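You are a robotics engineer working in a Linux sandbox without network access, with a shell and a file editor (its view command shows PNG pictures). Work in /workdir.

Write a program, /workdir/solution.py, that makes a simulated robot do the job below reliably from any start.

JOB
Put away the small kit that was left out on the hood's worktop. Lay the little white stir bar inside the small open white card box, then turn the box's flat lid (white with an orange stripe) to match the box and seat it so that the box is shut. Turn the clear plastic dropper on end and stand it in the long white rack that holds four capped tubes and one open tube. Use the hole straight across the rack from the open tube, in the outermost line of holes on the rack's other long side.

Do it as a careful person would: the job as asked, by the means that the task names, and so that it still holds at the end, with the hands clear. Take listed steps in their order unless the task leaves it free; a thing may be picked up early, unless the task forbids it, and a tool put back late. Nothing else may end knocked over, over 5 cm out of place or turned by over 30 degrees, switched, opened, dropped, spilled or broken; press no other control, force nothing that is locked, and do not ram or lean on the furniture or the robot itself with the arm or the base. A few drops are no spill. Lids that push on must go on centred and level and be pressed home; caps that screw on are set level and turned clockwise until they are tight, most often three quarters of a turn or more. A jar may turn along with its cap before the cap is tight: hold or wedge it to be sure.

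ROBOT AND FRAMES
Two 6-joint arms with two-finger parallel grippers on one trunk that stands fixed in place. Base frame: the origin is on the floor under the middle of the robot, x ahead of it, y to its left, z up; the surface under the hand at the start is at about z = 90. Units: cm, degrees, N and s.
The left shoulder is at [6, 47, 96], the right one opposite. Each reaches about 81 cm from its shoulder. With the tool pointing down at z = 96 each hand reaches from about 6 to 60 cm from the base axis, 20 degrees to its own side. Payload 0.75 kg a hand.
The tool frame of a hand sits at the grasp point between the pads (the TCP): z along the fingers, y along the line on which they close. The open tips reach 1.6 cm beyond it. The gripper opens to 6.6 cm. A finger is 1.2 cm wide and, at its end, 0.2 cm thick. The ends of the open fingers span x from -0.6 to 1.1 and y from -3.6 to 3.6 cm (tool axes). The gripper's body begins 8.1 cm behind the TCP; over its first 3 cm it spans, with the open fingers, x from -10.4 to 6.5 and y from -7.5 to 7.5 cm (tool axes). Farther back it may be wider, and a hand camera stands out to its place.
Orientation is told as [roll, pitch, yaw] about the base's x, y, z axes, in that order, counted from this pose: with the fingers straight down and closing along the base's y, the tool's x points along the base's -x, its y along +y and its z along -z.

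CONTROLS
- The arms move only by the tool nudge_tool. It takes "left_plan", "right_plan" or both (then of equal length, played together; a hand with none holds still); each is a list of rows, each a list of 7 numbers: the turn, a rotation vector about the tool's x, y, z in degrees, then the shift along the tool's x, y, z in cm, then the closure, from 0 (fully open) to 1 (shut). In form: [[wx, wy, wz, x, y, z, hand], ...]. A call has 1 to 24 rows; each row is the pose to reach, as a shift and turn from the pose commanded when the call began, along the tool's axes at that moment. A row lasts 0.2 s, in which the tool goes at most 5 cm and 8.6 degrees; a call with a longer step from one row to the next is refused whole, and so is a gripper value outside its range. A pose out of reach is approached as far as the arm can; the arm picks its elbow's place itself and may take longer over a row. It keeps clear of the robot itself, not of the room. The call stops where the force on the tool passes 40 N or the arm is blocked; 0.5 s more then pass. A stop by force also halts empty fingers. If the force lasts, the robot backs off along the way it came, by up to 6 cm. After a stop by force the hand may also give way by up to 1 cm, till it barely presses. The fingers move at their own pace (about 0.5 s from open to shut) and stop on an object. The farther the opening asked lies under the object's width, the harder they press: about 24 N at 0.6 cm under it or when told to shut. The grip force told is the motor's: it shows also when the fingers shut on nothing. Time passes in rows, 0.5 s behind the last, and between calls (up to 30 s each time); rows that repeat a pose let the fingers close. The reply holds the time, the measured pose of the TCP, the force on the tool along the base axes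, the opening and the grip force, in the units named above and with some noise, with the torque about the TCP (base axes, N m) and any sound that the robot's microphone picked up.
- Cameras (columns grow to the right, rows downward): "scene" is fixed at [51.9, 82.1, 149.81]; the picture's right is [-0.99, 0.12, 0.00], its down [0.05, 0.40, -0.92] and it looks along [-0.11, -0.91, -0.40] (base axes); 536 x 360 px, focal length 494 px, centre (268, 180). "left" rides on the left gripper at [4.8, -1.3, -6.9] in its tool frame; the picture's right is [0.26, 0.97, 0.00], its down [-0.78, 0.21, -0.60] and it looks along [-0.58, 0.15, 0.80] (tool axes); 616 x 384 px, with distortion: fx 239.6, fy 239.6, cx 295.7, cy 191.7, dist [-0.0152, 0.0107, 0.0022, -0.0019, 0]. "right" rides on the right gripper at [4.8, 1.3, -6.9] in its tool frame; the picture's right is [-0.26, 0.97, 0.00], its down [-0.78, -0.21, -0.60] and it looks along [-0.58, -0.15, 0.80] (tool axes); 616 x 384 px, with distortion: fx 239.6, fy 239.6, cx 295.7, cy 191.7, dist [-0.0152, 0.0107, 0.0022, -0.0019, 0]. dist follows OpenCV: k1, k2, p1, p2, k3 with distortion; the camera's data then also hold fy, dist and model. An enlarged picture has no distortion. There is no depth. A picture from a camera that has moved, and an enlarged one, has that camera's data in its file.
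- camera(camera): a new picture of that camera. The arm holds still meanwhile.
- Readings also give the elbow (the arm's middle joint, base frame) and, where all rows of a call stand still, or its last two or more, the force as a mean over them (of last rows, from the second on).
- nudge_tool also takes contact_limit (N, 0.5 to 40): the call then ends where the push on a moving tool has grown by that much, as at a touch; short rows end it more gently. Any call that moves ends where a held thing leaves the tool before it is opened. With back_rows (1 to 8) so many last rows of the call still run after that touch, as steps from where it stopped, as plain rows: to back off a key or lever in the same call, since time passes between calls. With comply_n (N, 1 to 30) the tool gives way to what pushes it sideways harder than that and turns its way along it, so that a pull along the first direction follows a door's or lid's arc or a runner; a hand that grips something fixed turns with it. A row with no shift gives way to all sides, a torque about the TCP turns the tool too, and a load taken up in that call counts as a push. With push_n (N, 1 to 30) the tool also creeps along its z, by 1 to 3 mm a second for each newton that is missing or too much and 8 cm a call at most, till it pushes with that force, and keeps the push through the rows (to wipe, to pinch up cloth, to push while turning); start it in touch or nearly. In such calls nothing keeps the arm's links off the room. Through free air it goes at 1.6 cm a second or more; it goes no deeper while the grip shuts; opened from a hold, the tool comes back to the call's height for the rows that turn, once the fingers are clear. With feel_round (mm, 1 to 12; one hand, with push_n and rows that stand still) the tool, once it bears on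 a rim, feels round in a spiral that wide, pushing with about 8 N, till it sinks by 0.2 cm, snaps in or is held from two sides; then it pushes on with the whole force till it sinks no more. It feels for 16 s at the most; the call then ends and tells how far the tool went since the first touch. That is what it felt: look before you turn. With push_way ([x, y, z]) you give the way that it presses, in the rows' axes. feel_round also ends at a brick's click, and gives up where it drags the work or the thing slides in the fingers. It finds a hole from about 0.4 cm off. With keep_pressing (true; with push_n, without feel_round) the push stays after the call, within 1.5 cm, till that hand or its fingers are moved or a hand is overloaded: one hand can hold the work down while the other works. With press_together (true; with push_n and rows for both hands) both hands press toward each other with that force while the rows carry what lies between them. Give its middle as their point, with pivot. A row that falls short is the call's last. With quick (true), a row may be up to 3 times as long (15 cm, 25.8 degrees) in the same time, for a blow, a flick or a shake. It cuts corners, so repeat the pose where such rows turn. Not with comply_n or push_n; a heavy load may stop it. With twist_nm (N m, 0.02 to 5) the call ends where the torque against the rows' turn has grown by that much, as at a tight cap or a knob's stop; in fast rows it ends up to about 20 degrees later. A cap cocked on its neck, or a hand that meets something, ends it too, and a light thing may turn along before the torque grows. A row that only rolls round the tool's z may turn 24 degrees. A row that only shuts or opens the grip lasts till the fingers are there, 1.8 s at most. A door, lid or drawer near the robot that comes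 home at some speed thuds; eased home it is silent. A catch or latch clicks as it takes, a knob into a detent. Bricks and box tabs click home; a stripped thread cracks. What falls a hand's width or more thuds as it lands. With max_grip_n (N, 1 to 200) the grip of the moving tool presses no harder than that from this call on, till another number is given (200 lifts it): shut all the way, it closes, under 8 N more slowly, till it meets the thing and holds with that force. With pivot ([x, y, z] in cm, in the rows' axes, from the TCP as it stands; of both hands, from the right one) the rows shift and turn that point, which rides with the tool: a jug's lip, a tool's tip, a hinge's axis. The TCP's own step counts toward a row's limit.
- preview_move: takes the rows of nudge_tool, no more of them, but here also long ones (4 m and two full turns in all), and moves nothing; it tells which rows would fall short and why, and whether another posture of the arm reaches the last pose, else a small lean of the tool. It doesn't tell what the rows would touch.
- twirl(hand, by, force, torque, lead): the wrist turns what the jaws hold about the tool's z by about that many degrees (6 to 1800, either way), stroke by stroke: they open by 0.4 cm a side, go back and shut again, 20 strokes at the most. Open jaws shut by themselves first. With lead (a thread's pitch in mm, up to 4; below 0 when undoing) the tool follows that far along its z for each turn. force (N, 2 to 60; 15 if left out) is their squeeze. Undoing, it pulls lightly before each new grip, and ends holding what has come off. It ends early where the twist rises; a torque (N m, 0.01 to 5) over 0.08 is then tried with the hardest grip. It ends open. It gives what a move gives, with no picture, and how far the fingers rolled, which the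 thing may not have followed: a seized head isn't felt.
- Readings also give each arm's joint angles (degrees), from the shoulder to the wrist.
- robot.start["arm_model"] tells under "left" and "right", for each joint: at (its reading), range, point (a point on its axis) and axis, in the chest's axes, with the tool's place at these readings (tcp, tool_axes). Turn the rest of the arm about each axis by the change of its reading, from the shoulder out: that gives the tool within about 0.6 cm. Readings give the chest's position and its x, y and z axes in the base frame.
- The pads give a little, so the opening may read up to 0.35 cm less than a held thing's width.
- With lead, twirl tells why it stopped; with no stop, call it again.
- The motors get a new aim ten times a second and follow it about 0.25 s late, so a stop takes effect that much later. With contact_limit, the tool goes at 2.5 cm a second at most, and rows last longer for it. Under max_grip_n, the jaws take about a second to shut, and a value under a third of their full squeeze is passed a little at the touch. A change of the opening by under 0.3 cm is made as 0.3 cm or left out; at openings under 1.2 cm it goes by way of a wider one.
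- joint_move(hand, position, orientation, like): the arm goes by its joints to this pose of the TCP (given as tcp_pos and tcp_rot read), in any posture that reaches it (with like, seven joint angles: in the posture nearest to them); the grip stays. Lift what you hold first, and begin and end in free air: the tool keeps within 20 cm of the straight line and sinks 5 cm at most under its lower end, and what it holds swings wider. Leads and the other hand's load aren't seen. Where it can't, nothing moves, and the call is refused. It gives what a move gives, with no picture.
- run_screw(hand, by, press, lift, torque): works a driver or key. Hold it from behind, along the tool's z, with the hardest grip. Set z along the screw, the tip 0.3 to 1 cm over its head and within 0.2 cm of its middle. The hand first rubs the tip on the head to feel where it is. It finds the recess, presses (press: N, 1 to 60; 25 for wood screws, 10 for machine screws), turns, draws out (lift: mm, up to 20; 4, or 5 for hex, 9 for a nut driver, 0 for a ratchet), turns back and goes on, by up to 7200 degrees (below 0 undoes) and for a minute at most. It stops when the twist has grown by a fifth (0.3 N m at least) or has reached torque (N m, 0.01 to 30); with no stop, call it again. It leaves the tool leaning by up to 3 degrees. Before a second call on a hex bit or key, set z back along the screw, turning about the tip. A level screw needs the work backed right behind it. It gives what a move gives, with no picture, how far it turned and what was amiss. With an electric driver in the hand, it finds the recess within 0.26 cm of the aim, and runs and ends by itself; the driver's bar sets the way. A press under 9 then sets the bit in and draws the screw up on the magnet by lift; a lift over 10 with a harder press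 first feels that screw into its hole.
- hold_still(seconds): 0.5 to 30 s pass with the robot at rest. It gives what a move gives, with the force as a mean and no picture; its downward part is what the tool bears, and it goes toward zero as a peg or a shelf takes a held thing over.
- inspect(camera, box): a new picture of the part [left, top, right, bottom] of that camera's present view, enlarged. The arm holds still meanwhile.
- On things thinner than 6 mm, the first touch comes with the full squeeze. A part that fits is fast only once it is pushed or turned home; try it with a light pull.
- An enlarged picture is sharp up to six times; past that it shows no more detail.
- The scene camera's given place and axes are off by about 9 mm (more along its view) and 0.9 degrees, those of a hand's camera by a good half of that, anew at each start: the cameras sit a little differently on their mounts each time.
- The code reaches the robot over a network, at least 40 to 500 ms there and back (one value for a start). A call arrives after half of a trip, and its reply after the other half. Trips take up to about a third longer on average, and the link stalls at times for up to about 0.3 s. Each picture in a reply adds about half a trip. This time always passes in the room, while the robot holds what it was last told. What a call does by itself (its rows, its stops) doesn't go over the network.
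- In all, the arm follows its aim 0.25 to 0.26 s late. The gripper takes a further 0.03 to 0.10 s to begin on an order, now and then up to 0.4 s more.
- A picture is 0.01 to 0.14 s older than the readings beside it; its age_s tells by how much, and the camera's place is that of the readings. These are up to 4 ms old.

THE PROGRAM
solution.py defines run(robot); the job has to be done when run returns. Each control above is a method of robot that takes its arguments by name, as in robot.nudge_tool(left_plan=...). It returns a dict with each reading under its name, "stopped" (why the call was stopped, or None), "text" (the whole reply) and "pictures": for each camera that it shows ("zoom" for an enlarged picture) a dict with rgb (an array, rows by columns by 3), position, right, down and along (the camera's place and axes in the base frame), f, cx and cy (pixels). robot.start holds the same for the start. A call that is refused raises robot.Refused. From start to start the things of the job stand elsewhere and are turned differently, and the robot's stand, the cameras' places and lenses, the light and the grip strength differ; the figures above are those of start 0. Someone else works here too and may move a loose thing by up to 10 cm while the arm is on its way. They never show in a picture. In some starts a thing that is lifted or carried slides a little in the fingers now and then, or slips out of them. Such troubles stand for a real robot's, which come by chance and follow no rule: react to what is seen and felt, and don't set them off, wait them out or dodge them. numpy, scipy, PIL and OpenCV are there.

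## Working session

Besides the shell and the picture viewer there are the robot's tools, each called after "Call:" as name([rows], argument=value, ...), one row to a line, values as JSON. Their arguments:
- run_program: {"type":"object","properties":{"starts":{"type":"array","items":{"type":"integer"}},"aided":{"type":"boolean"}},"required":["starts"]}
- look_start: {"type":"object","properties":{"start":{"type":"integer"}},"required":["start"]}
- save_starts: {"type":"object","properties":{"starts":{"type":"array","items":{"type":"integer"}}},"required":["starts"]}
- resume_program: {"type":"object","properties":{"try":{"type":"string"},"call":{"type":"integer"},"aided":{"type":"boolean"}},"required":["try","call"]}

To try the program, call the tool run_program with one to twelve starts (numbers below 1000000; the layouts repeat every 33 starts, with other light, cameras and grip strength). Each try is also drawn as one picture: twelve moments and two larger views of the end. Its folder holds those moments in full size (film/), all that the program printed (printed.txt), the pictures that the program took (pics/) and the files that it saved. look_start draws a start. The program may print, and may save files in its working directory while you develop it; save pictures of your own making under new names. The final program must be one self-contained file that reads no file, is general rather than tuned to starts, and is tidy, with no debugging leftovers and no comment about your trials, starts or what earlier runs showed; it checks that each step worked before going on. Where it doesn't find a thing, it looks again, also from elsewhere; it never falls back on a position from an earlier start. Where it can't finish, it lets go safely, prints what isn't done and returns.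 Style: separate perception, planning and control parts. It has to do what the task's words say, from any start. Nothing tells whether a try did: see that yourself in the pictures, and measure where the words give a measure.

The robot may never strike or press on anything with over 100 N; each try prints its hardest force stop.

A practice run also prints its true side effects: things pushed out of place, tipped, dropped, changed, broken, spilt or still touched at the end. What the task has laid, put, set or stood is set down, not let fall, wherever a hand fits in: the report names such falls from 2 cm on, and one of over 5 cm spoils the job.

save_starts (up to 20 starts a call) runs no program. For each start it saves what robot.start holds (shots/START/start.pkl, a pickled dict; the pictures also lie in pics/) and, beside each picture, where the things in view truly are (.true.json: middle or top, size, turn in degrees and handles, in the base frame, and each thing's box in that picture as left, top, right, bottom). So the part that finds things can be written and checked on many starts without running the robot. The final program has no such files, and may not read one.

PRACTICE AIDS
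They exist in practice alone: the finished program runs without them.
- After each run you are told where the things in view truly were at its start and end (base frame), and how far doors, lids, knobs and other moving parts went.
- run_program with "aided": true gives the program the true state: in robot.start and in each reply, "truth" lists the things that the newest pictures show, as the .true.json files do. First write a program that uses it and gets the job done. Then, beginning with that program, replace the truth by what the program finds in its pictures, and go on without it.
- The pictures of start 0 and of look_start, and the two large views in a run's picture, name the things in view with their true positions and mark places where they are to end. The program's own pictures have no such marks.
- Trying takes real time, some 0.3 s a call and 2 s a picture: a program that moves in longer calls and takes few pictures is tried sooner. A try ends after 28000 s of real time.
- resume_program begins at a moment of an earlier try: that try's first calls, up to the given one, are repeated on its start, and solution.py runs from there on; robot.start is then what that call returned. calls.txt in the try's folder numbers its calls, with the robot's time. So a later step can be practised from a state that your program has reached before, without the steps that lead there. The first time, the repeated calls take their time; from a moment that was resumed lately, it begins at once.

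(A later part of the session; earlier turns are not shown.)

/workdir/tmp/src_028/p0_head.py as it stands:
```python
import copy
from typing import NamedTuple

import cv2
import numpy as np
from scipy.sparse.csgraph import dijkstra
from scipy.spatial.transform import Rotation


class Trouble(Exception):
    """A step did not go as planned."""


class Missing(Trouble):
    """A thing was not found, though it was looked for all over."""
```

```bash
cd /workdir && ls && wc -l src/* && cat src/p7_job.py
```

```text
dev
pics
runs
shots
solution.py
src
start0
tmp
    16 src/p0_head.py
   153 src/p1_geometry.py
   247 src/p2_picture.py
   533 src/p3_shapes.py
   285 src/p4_world.py
   473 src/p5_planning.py
   211 src/p6_control.py
   515 src/p7_job.py
  2433 total
# ----------------------------------------------------------------------------------------------
# The job: looking, picking, placing and checking
# ----------------------------------------------------------------------------------------------

class Load(NamedTuple):
    """A thing in the fingers: its pose in the tool's frame, and the opening that it keeps."""
    shape: Shape
    pose: np.ndarray
    width: float

    def too_deep(self):
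        """Whether the fingertips stand out so far under the lid that they would land on the box's rim."""
        tips = np.r_[finger(self.width, -1), finger(self.width, 1)]
        return self.shape is LID and apply(inverse(self.pose), tips)[:, 2].min() < -0.45


class Job:
    PATIENCE = 14

    def __init__(self, robot):
        self.pictures = {name: Picture(data) for name, data in robot.start["pictures"].items()}
        self.arms = {side: Arm(robot, self.first_estimate(robot.start, side)) for side in ("left", "right")}
        self.robot, self.looks, self.box_moves = robot, [], []
        self.misses = self.setbacks = self.rightings = 0
        self.arm = self.cameras = self.world = self.planner = self.load = None

    def first_estimate(self, start, side):
        picture = self.pictures[side]
        estimate = Estimate(Kinematics(start, side), inverse(read_pose(start, side)) @ picture.told,
                            self.pictures["scene"].told)
        estimate.fingers = trace_fingers(picture, estimate.mount(), FULL_OPENING, search=True)
        estimate.solve()
        return estimate

    def find_hood(self):
        """Find the hood in the first pictures, or else with the arms drawn back out of the way."""
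        hood = Hood.find(list(self.pictures.values()), 3.0)
        for fold in (HALF_FOLDED, FOLDED):
            if hood is None:
                for arm in self.arms.values():
                    arm.follow([[arm.joints[0], *fold, arm.joints[5]]])
                cameras = [Cameras(self.robot, arm.estimate) for arm in self.arms.values()]
                hood = Hood.find([cameras[0].scene()] + [camera.hand() for camera in cameras], 3.0)
        if hood is None:
            raise Missing("the hood's hotplate was not found")
        return hood

    def prepare(self):
        """Choose the arm that is nearer to the work, and fold the other one away."""
        for arm in self.arms.values():
            arm.synchronise()
        hood = self.find_hood()
        idle, busy = ("right", "left") if hood.area()[:, 1].mean() > 25 else ("left", "right")
        self.arm, self.world = self.arms[idle], World(self.arms[idle].estimate, hood)
        self.fold()
        self.arm, self.world = self.arms[busy], World(self.arms[busy].estimate, hood)
        self.cameras = Cameras(self.robot, self.arm.estimate)
        self.planner = Planner(self.arm.kinematics, self.world)

    def survey(self):
        """Find all the things, and look at them closely enough to learn the arm's errors."""
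        self.find(*self.world.missing)
        for shape in (RACK, RACK, DROPPER, LID, BOX):
            self.study(shape)

    # Moving

    def space(self, empty_opening=None):
        kinematics, solids = self.arm.kinematics, self.world.solids()
        if self.load is None:
            return Space(kinematics, solids, empty_opening or self.arm.opening)
        return Space(kinematics, solids, self.arm.opening, apply(self.load.pose, self.load.shape.cloud()))

    def travel(self, posture):
        space, here = self.space(), self.arm.joints
        low = space.low_route(here, posture) if self.load else None
        way = space.route(here, posture) if low is None else low
        if way is None:
            raise Trouble("no free way was found")
        print("travel", "low" if low is not None else len(way))
        self.arm.follow(way[1:], pace=1.8 if self.load else 2.5, corners=low is None)

    def go(self, tool):
        self.travel(self.arm.kinematics.solve(tool))

    def fold(self):
        waist, *_, roll = self.arm.joints
        self.travel(np.array([waist, *FOLDED, np.clip(roll, -90, 90)]))

    # Looking

    def lens(self):
        """The hand camera as it sits on the tool."""
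        lens = copy.copy(self.pictures[self.arm.side])
        lens.pose, lens.free = self.arm.estimate.mount(), np.ones_like(lens.free)
        return lens

    def unloaded(self, picture):
        """The picture without the part that shows the load."""
        if self.load is None:
            return picture
        return picture.without([solid.cloud(1.2) for solid in
                                self.load.shape.solids(self.arm.tool @ self.load.pose)])

    def observe(self, shape):
        """Update the world from where the hand is, and tell whether the thing was seen."""
        picture = self.cameras.hand()
        seen = self.world.follow(self.unloaded(picture))
        if shape in self.world.stays:
            enlarged = self.cameras.closer(picture, apply(self.world.pose(shape), shape.corners()))
            seen += self.world.follow(self.unloaded(enlarged), [shape]) if enlarged else []
        return shape in seen

    def face(self, points, distance):
        """Bring the hand camera to a fresh view of the points."""
        posture = plan_look(self.space(FULL_OPENING), self.lens(), points, self.arm.joints, distance,
                            self.looks[-6:])
        self.looks.append(posture)
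        self.travel(posture)
        if self.load is None:
            self.arm.grip(FULL_OPENING)

    def study(self, shape):
        self.find(shape)
        self.face(apply(self.world.pose(shape), shape.corners()), 20.0 if shape is RACK else 17.0)
        return self.observe(shape)

    def scan(self, patches, distance):
        """Look at these patches of the worktop, and take up missing things that show there."""
        world, pictures = self.world, []
        for points in patches:
            self.face(points, distance)
            picture = self.cameras.hand()
            enlarged = picture.glared(points) and self.cameras.closer(picture, points)
            pictures.append(self.unloaded(enlarged or picture))
            world.follow(pictures[-1])
        world.search(pictures, [LID, RACK, BOX])
        if world.hood.doubt:
            world.hood = Hood.find([world.estimate.aim(p) for p in pictures], 0.0, world.hood.pose) or world.hood
        world.search(pictures)

    def find(self, *needed):
        """Look for missing things near their last places, then all over, until the needed are found."""
        world = self.world
        for shape in list(world.missing):
            if shape in world.last_seen and shape in world.missing:
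                around = apply(world.last_seen.pop(shape), grid([-6, 0, 6], [-6, 0, 6], [0]))
                self.scan([around, around], 20.0)
        for _ in range(3):
            if set(needed) & set(world.missing):
                self.scan(world.hood.patches(with_rack=RACK in world.missing), 24.0)
        for shape in set(needed) & set(world.missing):
            raise Missing(f"the {shape.name} was not found")

    def confirm(self, shape):
        """See the thing from here or from a better place, or else count it as missing."""
        world = self.world
        for look in (self.observe, self.study):
            if shape in world.missing or look(shape):
                return
        if shape in world.stays:
            world.lose(shape, world.pose(shape))

    def box_is_filled(self):
        for _ in range(2):
            if self.study(BOX):
                box, picture = self.world.pose(BOX), self.cameras.hand()
                if BOX.holds_bar(self.cameras.closer(picture, apply(box, BOX.corners())) or picture, box):
                    return True
        return False

    def dropper_in_rack(self):
        """The dropper's pose in its hole, as seen from both sides; or else it counts as missing."""
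        world, pictures = self.world, []
        self.find(RACK)
        mouth = world.hole(RACK.size[2])
        world.planted = [Solid(pose(None, mouth), (0, 0, 10.5), (0.5, 5.5), 0.5)]
        self.arm.grip(FULL_OPENING)
        for side in (-1, 1):
            self.travel(plan_profile(self.space(), mouth, side, self.arm.joints))
            pictures.append(self.cameras.hand())
        standing = DROPPER.standing(pictures, mouth, RACK.size[2] - RACK.FLOOR)
        if standing is not None:
            world.remove(DROPPER)
        elif DROPPER not in world.missing:
            world.lose(DROPPER, pose(None, mouth))
        return standing

    def watch_load(self, just_lifted=False):
        """Check that the load is still held, and measure how it sits in the fingers."""
        shape, held, width = self.load
        if self.arm.opening < 0.5 * width:
            raise Trouble(f"the {shape.name} has left the fingers")
        if shape is LID or (shape is DROPPER and just_lifted):
            picture = self.cameras.hand()
            picture.pose = self.arm.estimate.mount()
            measure = trace_held_lid if shape is LID else trace_held_dropper
            self.load = Load(shape, measure(picture, held), width)

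    # Picking and placing

    def near_to_pick(self, shape, place):
        """Bring the fingers over the thing, with a last look at it, and return the grip to use."""
        arm, world = self.arm, self.world
        for _ in range(5):
            self.find(shape, place.host)
            lying, (_, grip) = world.pose(shape), self.planner.transfer(shape, place, arm.joints)
            if grip is None or world.askew(shape):
                raise Trouble(f"no grip takes the {shape.name} to its place")
            back = -APPROACH * downward(lying @ grip)
            arm.grip(FULL_OPENING if shape in (LID, BOX) else 4.0)
            self.travel(plan_hover(self.space(), self.lens(), apply(lying, shape.corners()),
                                   shifted(lying @ grip, back), arm.tool))
            self.confirm(shape)
            if world.still(shape, lying):
                arm.grip(GRASPS[shape].opening)
                self.go(shifted(world.pose(shape) @ grip, back))
                self.observe(shape)
                if world.still(shape, lying):
                    return grip
        raise Trouble(f"the {shape.name} could not be seen from close by")

    def pick(self, shape, place):
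        """Take the thing with a grip that suits its place; tell whether it lay on the box."""
        self.misses += 1
        arm, world, grasp, grip = self.arm, self.world, GRASPS[shape], self.near_to_pick(shape, place)
        lying, aboard = world.pose(shape), world.aboard(shape)
        goal, way = lying @ grip, downward(lying @ grip)
        for height in (1.8, 0.7) if grasp.on_worktop else (1.8, 0.0):
            self.lower(shifted(goal, -height * way), TIPS)
        height = arm.touch(goal, way, lowest=0.1 if aboard else -1.0) if grasp.on_worktop else 0.0
        print("touch", height, arm.miss(goal))
        if height > 0.6:
            raise Trouble(f"the fingers met something above the {shape.name}")
        if aboard:
            arm.relax()
        self.pinch(shape, shifted(lying, 0.0 if aboard else height * UP), grip)
        arm.line(shifted(goal, -(1.2 if aboard else grasp.lift) * way), learn=False)
        self.watch_load(just_lifted=True)
        return aboard

    def pinch(self, shape, lying, grip):
        """Shut the fingers on the thing, and make sure that they have it."""
        arm, world, grasp = self.arm, self.world, GRASPS[shape]
        world.handled.add(shape)
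        arm.grip(0.0, grasp.force)
        print("width", arm.opening)
        if arm.opening > grasp.widths[1]:
            arm.relax()
            arm.grip(0.0)
            print("Width again", arm.opening)
        if not grasp.widths[0] < arm.opening < grasp.widths[1]:
            arm.grip(grasp.opening)
            world.lose(shape, lying)
            raise Trouble(f"the fingers missed the {shape.name}")
        self.load = Load(shape, centred(inverse(arm.tool) @ lying, apply(grip, TIPS)), arm.opening)
        self.misses = 0
        world.remove(shape)

    def right_dropper(self, leaning, place):
        """Take the dropper by its stem where it leans in its hole, and turn it upright."""
        arm, world = self.arm, self.world
        found = self.planner.regrip(leaning, arm.joints)
        if found is None:
            raise Trouble("no grip rights the leaning dropper")
        leaning, grip = found
        arm.grip(3.0)
        self.go(shifted(leaning @ grip, place.retreat(leaning @ grip)))
        arm.settle(leaning @ grip)
        self.pinch(DROPPER, leaning, grip)
        world.planted = []
        arm.line(shifted(self.aim_load(place, arm.tool), 0.6 * UP), pace=0.3, learn=False)

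    def lower(self, goal, point):
        """Go down to a tool pose through what should be free air."""
        self.arm.line(goal, learn=False)
        if self.arm.miss(goal, point)[2] < -0.7:
            raise Trouble("the hand was held up on its way down")
        self.arm.settle(goal, point=point)

    def aim_load(self, place, keep=None):
        _, goal = self.planner.placing(self.load.shape, place, inverse(self.load.pose), self.arm.joints, keep)
        if goal is None:
            raise Trouble(f"the {self.load.shape.name} cannot be brought to its place as it is held")
        return goal

    def near_to_place(self, place):
        """Carry the load over its place, with a last look at both, and return the tool's goal."""
        world, host = self.world, place.host
        if host is None:
            self.go(shifted(self.aim_load(place), place.rise * UP))
            self.watch_load()
            return self.aim_load(place, self.arm.tool)
        for _ in range(5):
            self.find(host)
            standing, goal = world.pose(host), self.aim_load(place)
            self.travel(plan_hover(self.space(), self.lens(), place.landmarks(world),
                                   shifted(goal, place.rise * UP), self.arm.tool))
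            self.watch_load()
            self.confirm(host)
            if world.still(host, standing):
                goal = self.aim_load(place, goal)
                self.go(shifted(goal, place.rise * UP))
                self.watch_load()
                self.observe(host)
                if world.still(host, standing):
                    return self.aim_load(place, goal)
        raise Trouble(f"the {host.name} keeps moving")

    def set_down(self, place, there=False):
        """Carry the load to its place, unless it is there, and lower it; the pose at which it bears."""
        arm = self.arm
        goal = self.aim_load(place, arm.tool) if there else self.near_to_place(place)
        point = apply(self.load.pose, self.load.shape.lead)
        for height in place.steps[-1:] if there else place.steps:
            self.lower(shifted(goal, height * UP), point)
        print("above", arm.miss(goal, point))
        height = arm.touch(goal, -UP, point) if place.bears else 0.0
        print("touch", height, arm.miss(goal, point))
        return shifted(goal, height * UP)

    def nestle(self, place, seated):
        """Lift the dropper's tip, lay its stem against the hole's corner, and set the tip down again."""
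        arm, tip = self.arm, apply(self.load.pose, DROPPER.lead)
        arm.settle(shifted(seated, 0.6 * UP), point=tip)
        seated = shifted(seated, 0.5 * place.corner(self.world))
        arm.line(shifted(seated, 0.6 * UP), pace=0.2, learn=False)
        print("nestled", arm.miss(seated, tip))
        return shifted(seated, arm.touch(seated, -UP, tip) * UP)

    def let_go(self, place, seated):
        """Open the fingers gently and back off."""
        arm, (shape, held, width) = self.arm, self.load
        for opening in (width + 0.4, width + place.release):
            arm.grip(opening)
        self.load, resting = None, place.resting(self.world, seated @ held)
        if resting is not None:
            self.world.put(shape, resting)
        arm.line(shifted(arm.tool, place.retreat(arm.tool)), learn=False)

    def put(self, place):
        seated = self.set_down(place)
        if place.bears:
            self.arm.relax()
        self.let_go(place, seated)

    def press_home(self, seated):
        """Press the lid down on the box; it snaps as it takes hold."""
        arm = self.arm
        arm.line(shifted(seated, -1.4 * UP), pace=0.3, learn=False)
        print("pressed", arm.miss(seated, self.load.pose[:3, 3]), arm.snapped)
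        arm.relax()
        if not arm.snapped:
            raise Trouble("the lid has not snapped home")

    def lay_down(self):
        """Put the load on a part of the worktop close by that is free as far as is known."""
        shape, here = self.load.shape, levelled(self.arm.tool @ self.load.pose)
        self.world.wary = False
        try:
            spots, costs = self.planner.free_spots(shape)
            if self.planner.gap(shape, here) > 0.3:
                spots, costs = np.r_[spots, [here]], np.r_[costs, 0.0]
            self.put(OnTable(shape, spots, costs + abs(difference(spots, here)) @ [0.2, 0.2, 0, 0, 0, 0.02]))
        finally:
            self.world.wary = True

    def recover(self):
        """Get back into free air after a trouble, and keep a load only if it is worth another try."""
        arm, load = self.arm, self.load
        if load and load.shape is LID and arm.snapped:
            return
        if load and arm.opening < 0.5 * load.width:
            self.world.lose(load.shape, arm.tool @ load.pose)
            self.load = load = None
        room = self.space().clearance(arm.joints[None])[0]
        arm.rise(7.0 if load and load.shape is DROPPER and room < 0.3 else np.clip(4 - room, 0, 2.5))
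        self.setbacks = self.setbacks + 1 if load else 0
        if load:
            self.watch_load()
            if load.shape in (BOX, DROPPER) or self.load.too_deep() or self.setbacks > 2:
                self.lay_down()

    # The three steps

    def make_room(self, steps):
        """Shift the box a little if it lies too awkwardly for the steps to come."""
        world = self.world
        self.find(BOX, *(shape for shape, _ in steps))
        if world.askew(LID) or world.aboard(LID):
            return
        before = world.pose(BOX)
        home = displaced(before, -sum(self.box_moves, np.zeros(6)))
        place = self.planner.box_shift(home, steps, self.arm.joints) if len(self.box_moves) < 3 else None
        if place:
            self.box_moves.append(np.zeros(6))
            self.pick(BOX, place)
            self.put(place)
            self.study(BOX)
            self.box_moves[-1] = difference(world.pose(BOX), before)

    def free_lid(self):
        """Draw the lid to a better spot if it leans on something or is hard to get at."""
        arm, world = self.arm, self.world
        awkward = (world.askew(LID) or self.misses > 1
                   or self.planner.transfer(LID, OnBox(), arm.joints)[0] > 12 or FORCE_DRAG())
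        drag = self.planner.lid_drag(arm.joints) if awkward else None
        if drag is not None:
            print("Drag", drag[1][:3, 3] - drag[0][:3, 3])
            (start, end), lying, self.misses = drag, world.pose(LID), 0
            arm.grip(0.0, GRASPS[LID].force)
            self.go(shifted(start, APPROACH * UP))
            world.handled.add(LID)
            world.lose(LID, shifted(lying, (end - start)[:3, 3] / 2))
            self.lower(shifted(start, 0.8 * UP), TIPS)
            print("touch", arm.touch(start, -UP))
            arm.wipe(start, end, 0.5 + tilt(lying) / 80)
            print("wiped", arm.miss(end))
            arm.rise(APPROACH)

    def lay_bar(self):
        world = self.world
        if self.load is None:
            if BAR in world.handled and BAR in world.missing and self.box_is_filled():
                return world.remove(BAR)
            self.make_room([(BAR, InBox()), (LID, OnBox())])
            self.pick(BAR, InBox())
        self.put(InBox())
        if not self.box_is_filled():
            world.lose(BAR, self.arm.tool)
            raise Trouble("the stir bar is not in the box")

    def seat_lid(self):
        arm, world, place, there = self.arm, self.world, OnBox(), False
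        if self.load is None and not arm.snapped:
            self.find(LID, BOX)
            if not world.aboard(LID):
                self.free_lid()
            self.make_room([(LID, place)])
            there = self.pick(LID, place)
            if self.load.too_deep():
                raise Trouble("the lid sits too deep in the fingers")
        if not arm.snapped:
            self.press_home(self.set_down(place, there))
        if self.load:
            self.let_go(place, arm.tool)
        world.remove(BOX)

    def fetch_dropper(self, place):
        """Take the dropper, after laying it down anew if no good grip takes it straight to its place."""
        self.find(DROPPER, RACK)
        self.world.planted = []
        cost, _ = self.planner.transfer(DROPPER, place, self.arm.joints)
        stopover = self.planner.stopover(DROPPER, place, self.arm.joints) if cost > 4 else None
        if stopover and self.planner.transfer(DROPPER, stopover, self.arm.joints)[0] + 1 < cost:
            self.pick(DROPPER, stopover)
            self.put(stopover)
        self.pick(DROPPER, place)

    def stand_dropper(self):
        world, place, leaning = self.world, InRack(), None
        if self.load is None and DROPPER in world.handled and DROPPER not in world.stays:
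            leaning = self.dropper_in_rack()
            if DROPPER.upright(leaning):
                return
        if leaning is not None:
            self.rightings += 1
            if self.rightings > 4:
                return print("The dropper stands in its hole, but it leans.")
            self.right_dropper(leaning, place)
        elif self.load is None:
            self.fetch_dropper(place)
        self.let_go(place, self.nestle(place, self.set_down(place, there=leaning is not None)))
        if not DROPPER.upright(self.dropper_in_rack()):
            raise Trouble("the dropper does not stand upright in its hole")

    def withdraw(self):
        """Put down what is still held, and take the arm out of the way."""
        if self.load:
            self.lay_down()
        self.fold()

    def attempt(self, step):
        """Do a step, and try again after a trouble as long as there is patience left."""
        patience = self.PATIENCE
        while True:
            try:
                if patience < self.PATIENCE and self.arm:
                    self.recover()
                return step()
            except Trouble as trouble:
                patience -= self.PATIENCE / 2 if isinstance(trouble, Missing) else 1
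                if patience <= 0:
                    raise
                print(f"Trying again: {trouble}.")


def run(robot):
    job = Job(robot)
    steps = [("laying the stir bar in the box", job.lay_bar),
             ("shutting the box with its lid", job.seat_lid),
             ("standing the dropper in the rack", job.stand_dropper)]
    try:
        job.attempt(job.prepare)
        job.attempt(job.survey)
        while steps:
            job.attempt(steps[0][1])
            del steps[0]
    except Trouble as trouble:
        print(f"Giving up, as {trouble}. Not done: {', '.join(name for name, _ in steps)}.")
    try:
        if job.arm:
            job.attempt(job.withdraw)
    except Trouble as trouble:
        print(f"The arm could not be taken out of the way, as {trouble}.")
```

```bash
cd /workdir && cat src/p4_world.py && cat src/p0_head.py
```

```text
# ----------------------------------------------------------------------------------------------
# Perception 3: one estimate of the arm's errors, the cameras' mounts and the things' places
# ----------------------------------------------------------------------------------------------

class View:
    """One standstill of the arm, with its joints as read; none for the fixed scene camera."""

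    def __init__(self, joints=None):
        self.joints, self.wobble = joints, np.zeros(6)


class Stay:
    """One stay of a thing in one place."""

    def __init__(self, shape, T):
        self.shape, self.pose, self.first, self.confirmed = shape, T, T, False


class Sighting(NamedTuple):
    view: View
    stay: Stay
    marks: Marks


def by_camera(slope, thing, camera):
    """Turn a derivative by the thing's twist into one by the camera's twist."""
    lever = np.radians(np.cross(thing[:3, 3] - camera[:3, 3], slope[:, :3]))
    return -np.c_[slope[:, :3], slope[:, 3:] + lever]


class Estimate:
    """Fits the joints' offsets and sag, both cameras' errors and all stays to all sightings."""
    OFFSET, SAG, MOUNT, SCENE = np.s_[0:6], np.s_[6:12], np.s_[12:18], np.s_[18:24]
    SPREAD = np.array([1.2, 1.2, 1.5, 2.5, 2.5, 3.0] + [0.01, 0.04, 0.1, 0.3, 0.5, 0.01]
                      + [0.5] * 6 + [0.7] * 3 + [0.6] * 3)
    WOBBLE = np.array([0.025] * 3 + [0.06] * 3)
    ROAM = np.array([3.0, 3.0, 10.0])

    def __init__(self, kinematics, hand_camera, scene_camera):
        self.kinematics, self.told_mount, self.told_scene = kinematics, hand_camera, scene_camera
        self.errors = np.zeros(len(self.SPREAD))
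        self.scene = View()
        self.fingers = Marks.join([])
        self.sightings = []

    def true_joints(self, read, errors=None):
        errors = self.errors if errors is None else errors
        return read + errors[self.OFFSET] + errors[self.SAG] * self.kinematics.gravity(read)

    def read_joints(self, true):
        read = true - self.errors[self.OFFSET]
        return read + true - self.true_joints(read)

    def mount(self, errors=None):
        return displaced(self.told_mount, (self.errors if errors is None else errors)[self.MOUNT])

    def cameras(self, views, errors=None):
        errors = self.errors if errors is None else errors
        joints = np.array([np.zeros(6) if v.joints is None else v.joints for v in views])
        poses = self.kinematics.forward(self.true_joints(joints, errors)) @ self.mount(errors)
        poses[[v.joints is None for v in views]] = displaced(self.told_scene, errors[self.SCENE])
        return displaced(poses, [v.wobble for v in views])

    def aim(self, picture):
        picture.pose = self.cameras([picture.view])[0]
        return picture

    def solve(self, softness=(30.0, 8.0, 3.0, 2.0, 2.0)):
        views = list(dict.fromkeys([self.scene] + [s.view for s in self.sightings]))
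        stays = list(dict.fromkeys(s.stay for s in self.sightings))
        count = len(self.errors)
        spread = np.r_[self.SPREAD, np.tile(self.WOBBLE, len(views)), np.tile(self.ROAM, len(stays))]
        at = {v: count + 6 * i + np.arange(6) for i, v in enumerate(views)}
        at.update({s: count + 6 * len(views) + 3 * i + np.arange(3) for i, s in enumerate(stays)})
        level = [0, 1, 5]
        for soft in softness:
            cameras, mount = self.cameras(views), self.mount()
            chain = np.stack([difference(self.cameras(views, self.errors + 1e-3 * e), cameras)
                              for e in np.eye(count)], -1) / 1e-3
            misfit, slope = self.fingers.residuals(mount, np.eye(4))
            terms = [(np.arange(count)[self.MOUNT], by_camera(slope, np.eye(4), mount), misfit)]
            for view, stay, marks in self.sightings:
                i = views.index(view)
                misfit, slope = marks.residuals(cameras[i], stay.pose)
                own = by_camera(slope, stay.pose, cameras[i])
                terms.append((np.r_[:count, at[view], at[stay]],
                              np.c_[own @ chain[i], own, slope[:, level]], misfit))
            state = np.concatenate([self.errors] + [v.wobble for v in views]
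                                   + [difference(s.pose, s.first)[level] for s in stays])
            normal, gradient = np.diag(spread ** -2), state / spread ** 2
            for index, slope, misfit in terms:
                weighted = slope.T / (1 + (misfit / soft) ** 2)
                normal[np.ix_(index, index)] += weighted @ slope
                gradient[index] += weighted @ misfit
            step = -np.linalg.solve(normal, gradient)
            self.errors = self.errors + step[:count]
            for view in views:
                view.wobble = view.wobble + step[at[view]]
            for stay in stays:
                stay.pose = displaced(stay.pose, step[at[stay]] @ np.eye(6)[level])


class World:
    """Where the things are, as far as the pictures have shown."""
    LEVEL = np.array([1.0, 1.0, 0.0, 0.0, 0.0, 6.0])

    def __init__(self, estimate, hood):
        self.estimate, self.hood = estimate, hood
        self.stays = {}
        self.missing = [LID, BOX, RACK, DROPPER, BAR]
        self.last_seen, self.refuted, self.handled = {}, [], set()
        self.planted, self.rack_was, self.wary = [], [], True

    def pose(self, shape):
        if shape not in self.stays:
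            raise Trouble(f"the {shape.name} is not where it was")
        return self.stays[shape].pose

    def put(self, shape, T):
        self.remove(shape)
        self.stays[shape] = Stay(shape, T)

    def remove(self, shape):
        self.stays.pop(shape, None)
        self.missing = [other for other in self.missing if other is not shape]

    def lose(self, shape, near):
        if shape is RACK and self.stays[RACK].confirmed:
            self.rack_was = [s._replace(margin=s.margin + 2) for s in RACK.solids(near)]
        self.remove(shape)
        self.missing.append(shape)
        self.last_seen[shape] = levelled(near)

    def still(self, shape, T):
        """Whether the thing is known to be about in pose T."""
        return shape in self.stays and np.linalg.norm(
            apply(self.pose(shape), shape.corners()) - apply(T, shape.corners()), axis=1).max() < 1.2

    def aboard(self, shape):
        """Whether the thing lies on top of the box."""
        return shape in self.stays and self.pose(shape)[2, 3] > TABLE + BOX.size[2] - 0.01

    def askew(self, shape):
        """Whether the thing leans on something."""
        return shape in self.stays and tilt(self.pose(shape)) > 0.01

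    def lid_astray(self):
        """Whether the lid may lie anywhere and anyhow, and so may be hiding other things."""
        return LID in self.handled and LID in self.missing

    def things(self, *but):
        return [solid for shape, stay in self.stays.items() if shape not in but
                for solid in shape.solids(stay.pose)]

    def solids(self, *but):
        """All that the arm has to keep clear of, save the given things."""
        solids = self.hood.solids() + self.things(*but) + ([] if DROPPER in but else self.planted)
        if RACK in self.missing:
            solids += self.rack_was or [self.hood.blanket(26.0, 11.0)]
        if BOX in self.missing and self.wary:
            solids.append(self.hood.blanket(15.0, 3.0))
        return solids

    def unhidden(self, picture, shape):
        """The picture without the parts that show other things."""
        others = self.hood.fixtures()
        for other, stay in self.stays.items():
            under = stay.pose[2, 3] < self.stays.get(shape, stay).pose[2, 3] - 1
            if other is not shape and not under:
                others += other.solids(stay.pose)
        return self.estimate.aim(picture).without([solid.cloud() for solid in others])

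    def slack(self, view):
        """How far from its expected place a thing may appear, for want of calibration."""
        views = {s.view for s in self.estimate.sightings}
        if view.joints is None:
            return 1.2 if view in views else 5.0
        return np.interp(len(views), [1, 2, 5], [5.0, 3.5, 1.2])

    def follow(self, picture, shapes=None, trusted=True):
        """Look for known things where they were, and return those that are seen.

        A trusted picture with a good view of a thing's place also tells that it has moved or gone.
        """
        fresh, movable, slack = [], [], self.slack(picture.view)
        trusted = trusted and not self.lid_astray()
        for shape in [s for s in shapes or self.stays if s in self.stays]:
            if self.askew(shape) or (shape is BOX and self.aboard(LID)):
                continue
            stay, clear = self.stays[shape], self.unhidden(picture, shape)
            shown = share_shown(clear, shape, stay.pose)
            if shown < shape.glimpse:
                continue
            match = spot_near(clear, shape, stay.pose, slack)
            telling = trusted and unit(clear.eye - apply(stay.pose, shape.size[2] * UP))[2] > shape.steep
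            if match.score > shape.sure and match.seen > (shape.glimpse if slack < 2 else 0.6):
                freedom = [0.4, 0.4, 0.1 * slack, 0.6 * slack, 0.6 * slack, 3]
                seeds = [match.pose, stay.pose] if shape is RACK and slack < 2 else [match.pose]
                marks = max((trace([clear], shape, seed, freedom, (0.35, 0.2, 0.15))[0][0] for seed in seeds),
                            key=lambda marks: len(marks.sigma))
                fresh += [Sighting(picture.view, stay, marks)] if len(marks.sigma) >= shape.fewest else []
                if telling and match.seen > 0.65:
                    movable.append(stay)
                    stay.confirmed = True
            elif (telling and shown > 0.65 and match.score * match.seen < 0.8 * shape.sure * shown
                  and not clear.glared(apply(stay.pose, shape.surroundings()))):
                self.lose(shape, stay.pose)
                self.refuted += [] if stay.confirmed else [(shape, stay.pose[:2, 3])]
        return [s.stay.shape for s in self.absorb(picture, fresh, movable)] if fresh else []

    def absorb(self, picture, fresh, movable):
        """Add sightings to the estimate. One that stands apart starts a new stay, or is left out."""
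        old, kept = self.estimate.sightings, []
        self.estimate.sightings = old + fresh
        self.estimate.solve()
        self.estimate.aim(picture)
        for view, stay, marks in fresh:
            own, corners = fit_pose([(marks, picture.pose)], stay.pose, self.LEVEL), stay.shape.corners()
            apart = np.linalg.norm(apply(own, corners) - apply(stay.pose, corners), axis=1).max()
            if apart < 0.15 + 3.0 / picture.scale(own[:3, 3]):
                kept.append(Sighting(view, stay, marks))
            elif stay in movable:
                self.put(stay.shape, own)
                kept.append(Sighting(view, self.stays[stay.shape], marks))
        self.estimate.sightings = old + kept
        self.estimate.solve((3.0, 2.0, 2.0))
        self.estimate.aim(picture)
        return kept

    def candidate(self, clear, shape):
        """The likeliest place of a missing thing in one picture."""
        area = self.hood.area() + [[-4, -3], [10 if shape is RACK else 4, 8]]
        solids = self.hood.fixtures()[:1] + self.things(shape)
        wrong = [place for other, place in self.refuted if other is shape]

        def handicap(xy):
            points = np.dstack([xy, np.full(xy.shape[:2], TABLE + 0.1)])
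            taken = np.min([solid.distance(points) + solid.margin for solid in solids], axis=0) < 0.3
            return taken + sum(0.25 * (np.linalg.norm(xy - place, axis=2) < 2.5) for place in wrong)

        return spot(clear, shape, area, np.arange(0, shape.period, shape.yaw_step),
                    handicap=handicap, step=0.18).pose

    def search_fallen_lid(self, pictures):
        """Take up the lid if it shows: flat on the worktop, flat on the box, or leaning."""
        pictures, seeds = [self.estimate.aim(picture) for picture in pictures], []
        area, yaws = self.hood.area() + [[-9, -4], [10, 10]], np.arange(0, 360, 10)
        for picture in pictures:
            for lift in (0.0, 1.4, BOX.size[2]):
                match = spot(picture, LID, area, yaws, lift, step=0.25)
                if match.score * match.seen > 0.25:
                    seeds += [match.pose, match.pose @ pose(turn(2, 180), 2 * LID.STRIPE_AT * Y)]
        best, merit = None, LID.sure
        for seed in seeds:
            showing = [picture for picture in pictures if share_shown(picture, LID, seed) > 0.6]
            if showing:
                T = tumbled(showing, LID, seed)
                score = np.mean([scores(picture, LID, T[None]) for picture in showing])
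                best, merit = (T, score) if score > merit else (best, merit)
        if best is not None:
            print("fallen", merit, best[:3, 3], tilt(best))
            lifts = [lift for lift in (0.0, BOX.size[2])
                     if abs(apply(best, LID.corners()[::2])[:, 2] - TABLE - lift).max() < 0.5]
            self.put(LID, levelled(best, lifts[0]) if lifts else best)

    def search(self, pictures, shapes=None):
        """Take up those missing things on which the pictures agree."""
        for shape in [s for s in shapes or self.missing if s in self.missing]:
            if shape is LID and self.lid_astray():
                self.search_fallen_lid(pictures)
                continue
            clears, best = [self.unhidden(picture, shape) for picture in pictures], (0.05, None)
            for T in [self.candidate(clear, shape) for clear in clears]:
                matches = [spot_near(c, shape, T, self.slack(c.view), 6.0) for c in clears]
                votes = [m.seen ** 2 * (m.score - shape.sure) for m in matches]
                if sum(votes) > best[0] and max(m.seen for m in matches) > 0.6:
                    best = (sum(votes), matches[np.argmax(votes)].pose, np.argsort(votes)[::-1])
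            if best[1] is not None:
                self.put(shape, best[1])
                for i in best[2]:
                    self.follow(pictures[i], [shape], trusted=False)

    def hole(self, height=RACK.FLOOR):
        """The middle of the hole straight across the rack from the open tube."""
        return apply(self.pose(RACK), RACK.hole(RACK.OPEN_TUBE, 0, height))
import copy
import re
from typing import NamedTuple

import cv2
import numpy as np
from scipy.sparse.csgraph import dijkstra
from scipy.spatial.transform import Rotation


class Trouble(Exception):
    """A step did not go as planned."""


class Missing(Trouble):
    """A thing was not found, though it was looked for all over."""
```

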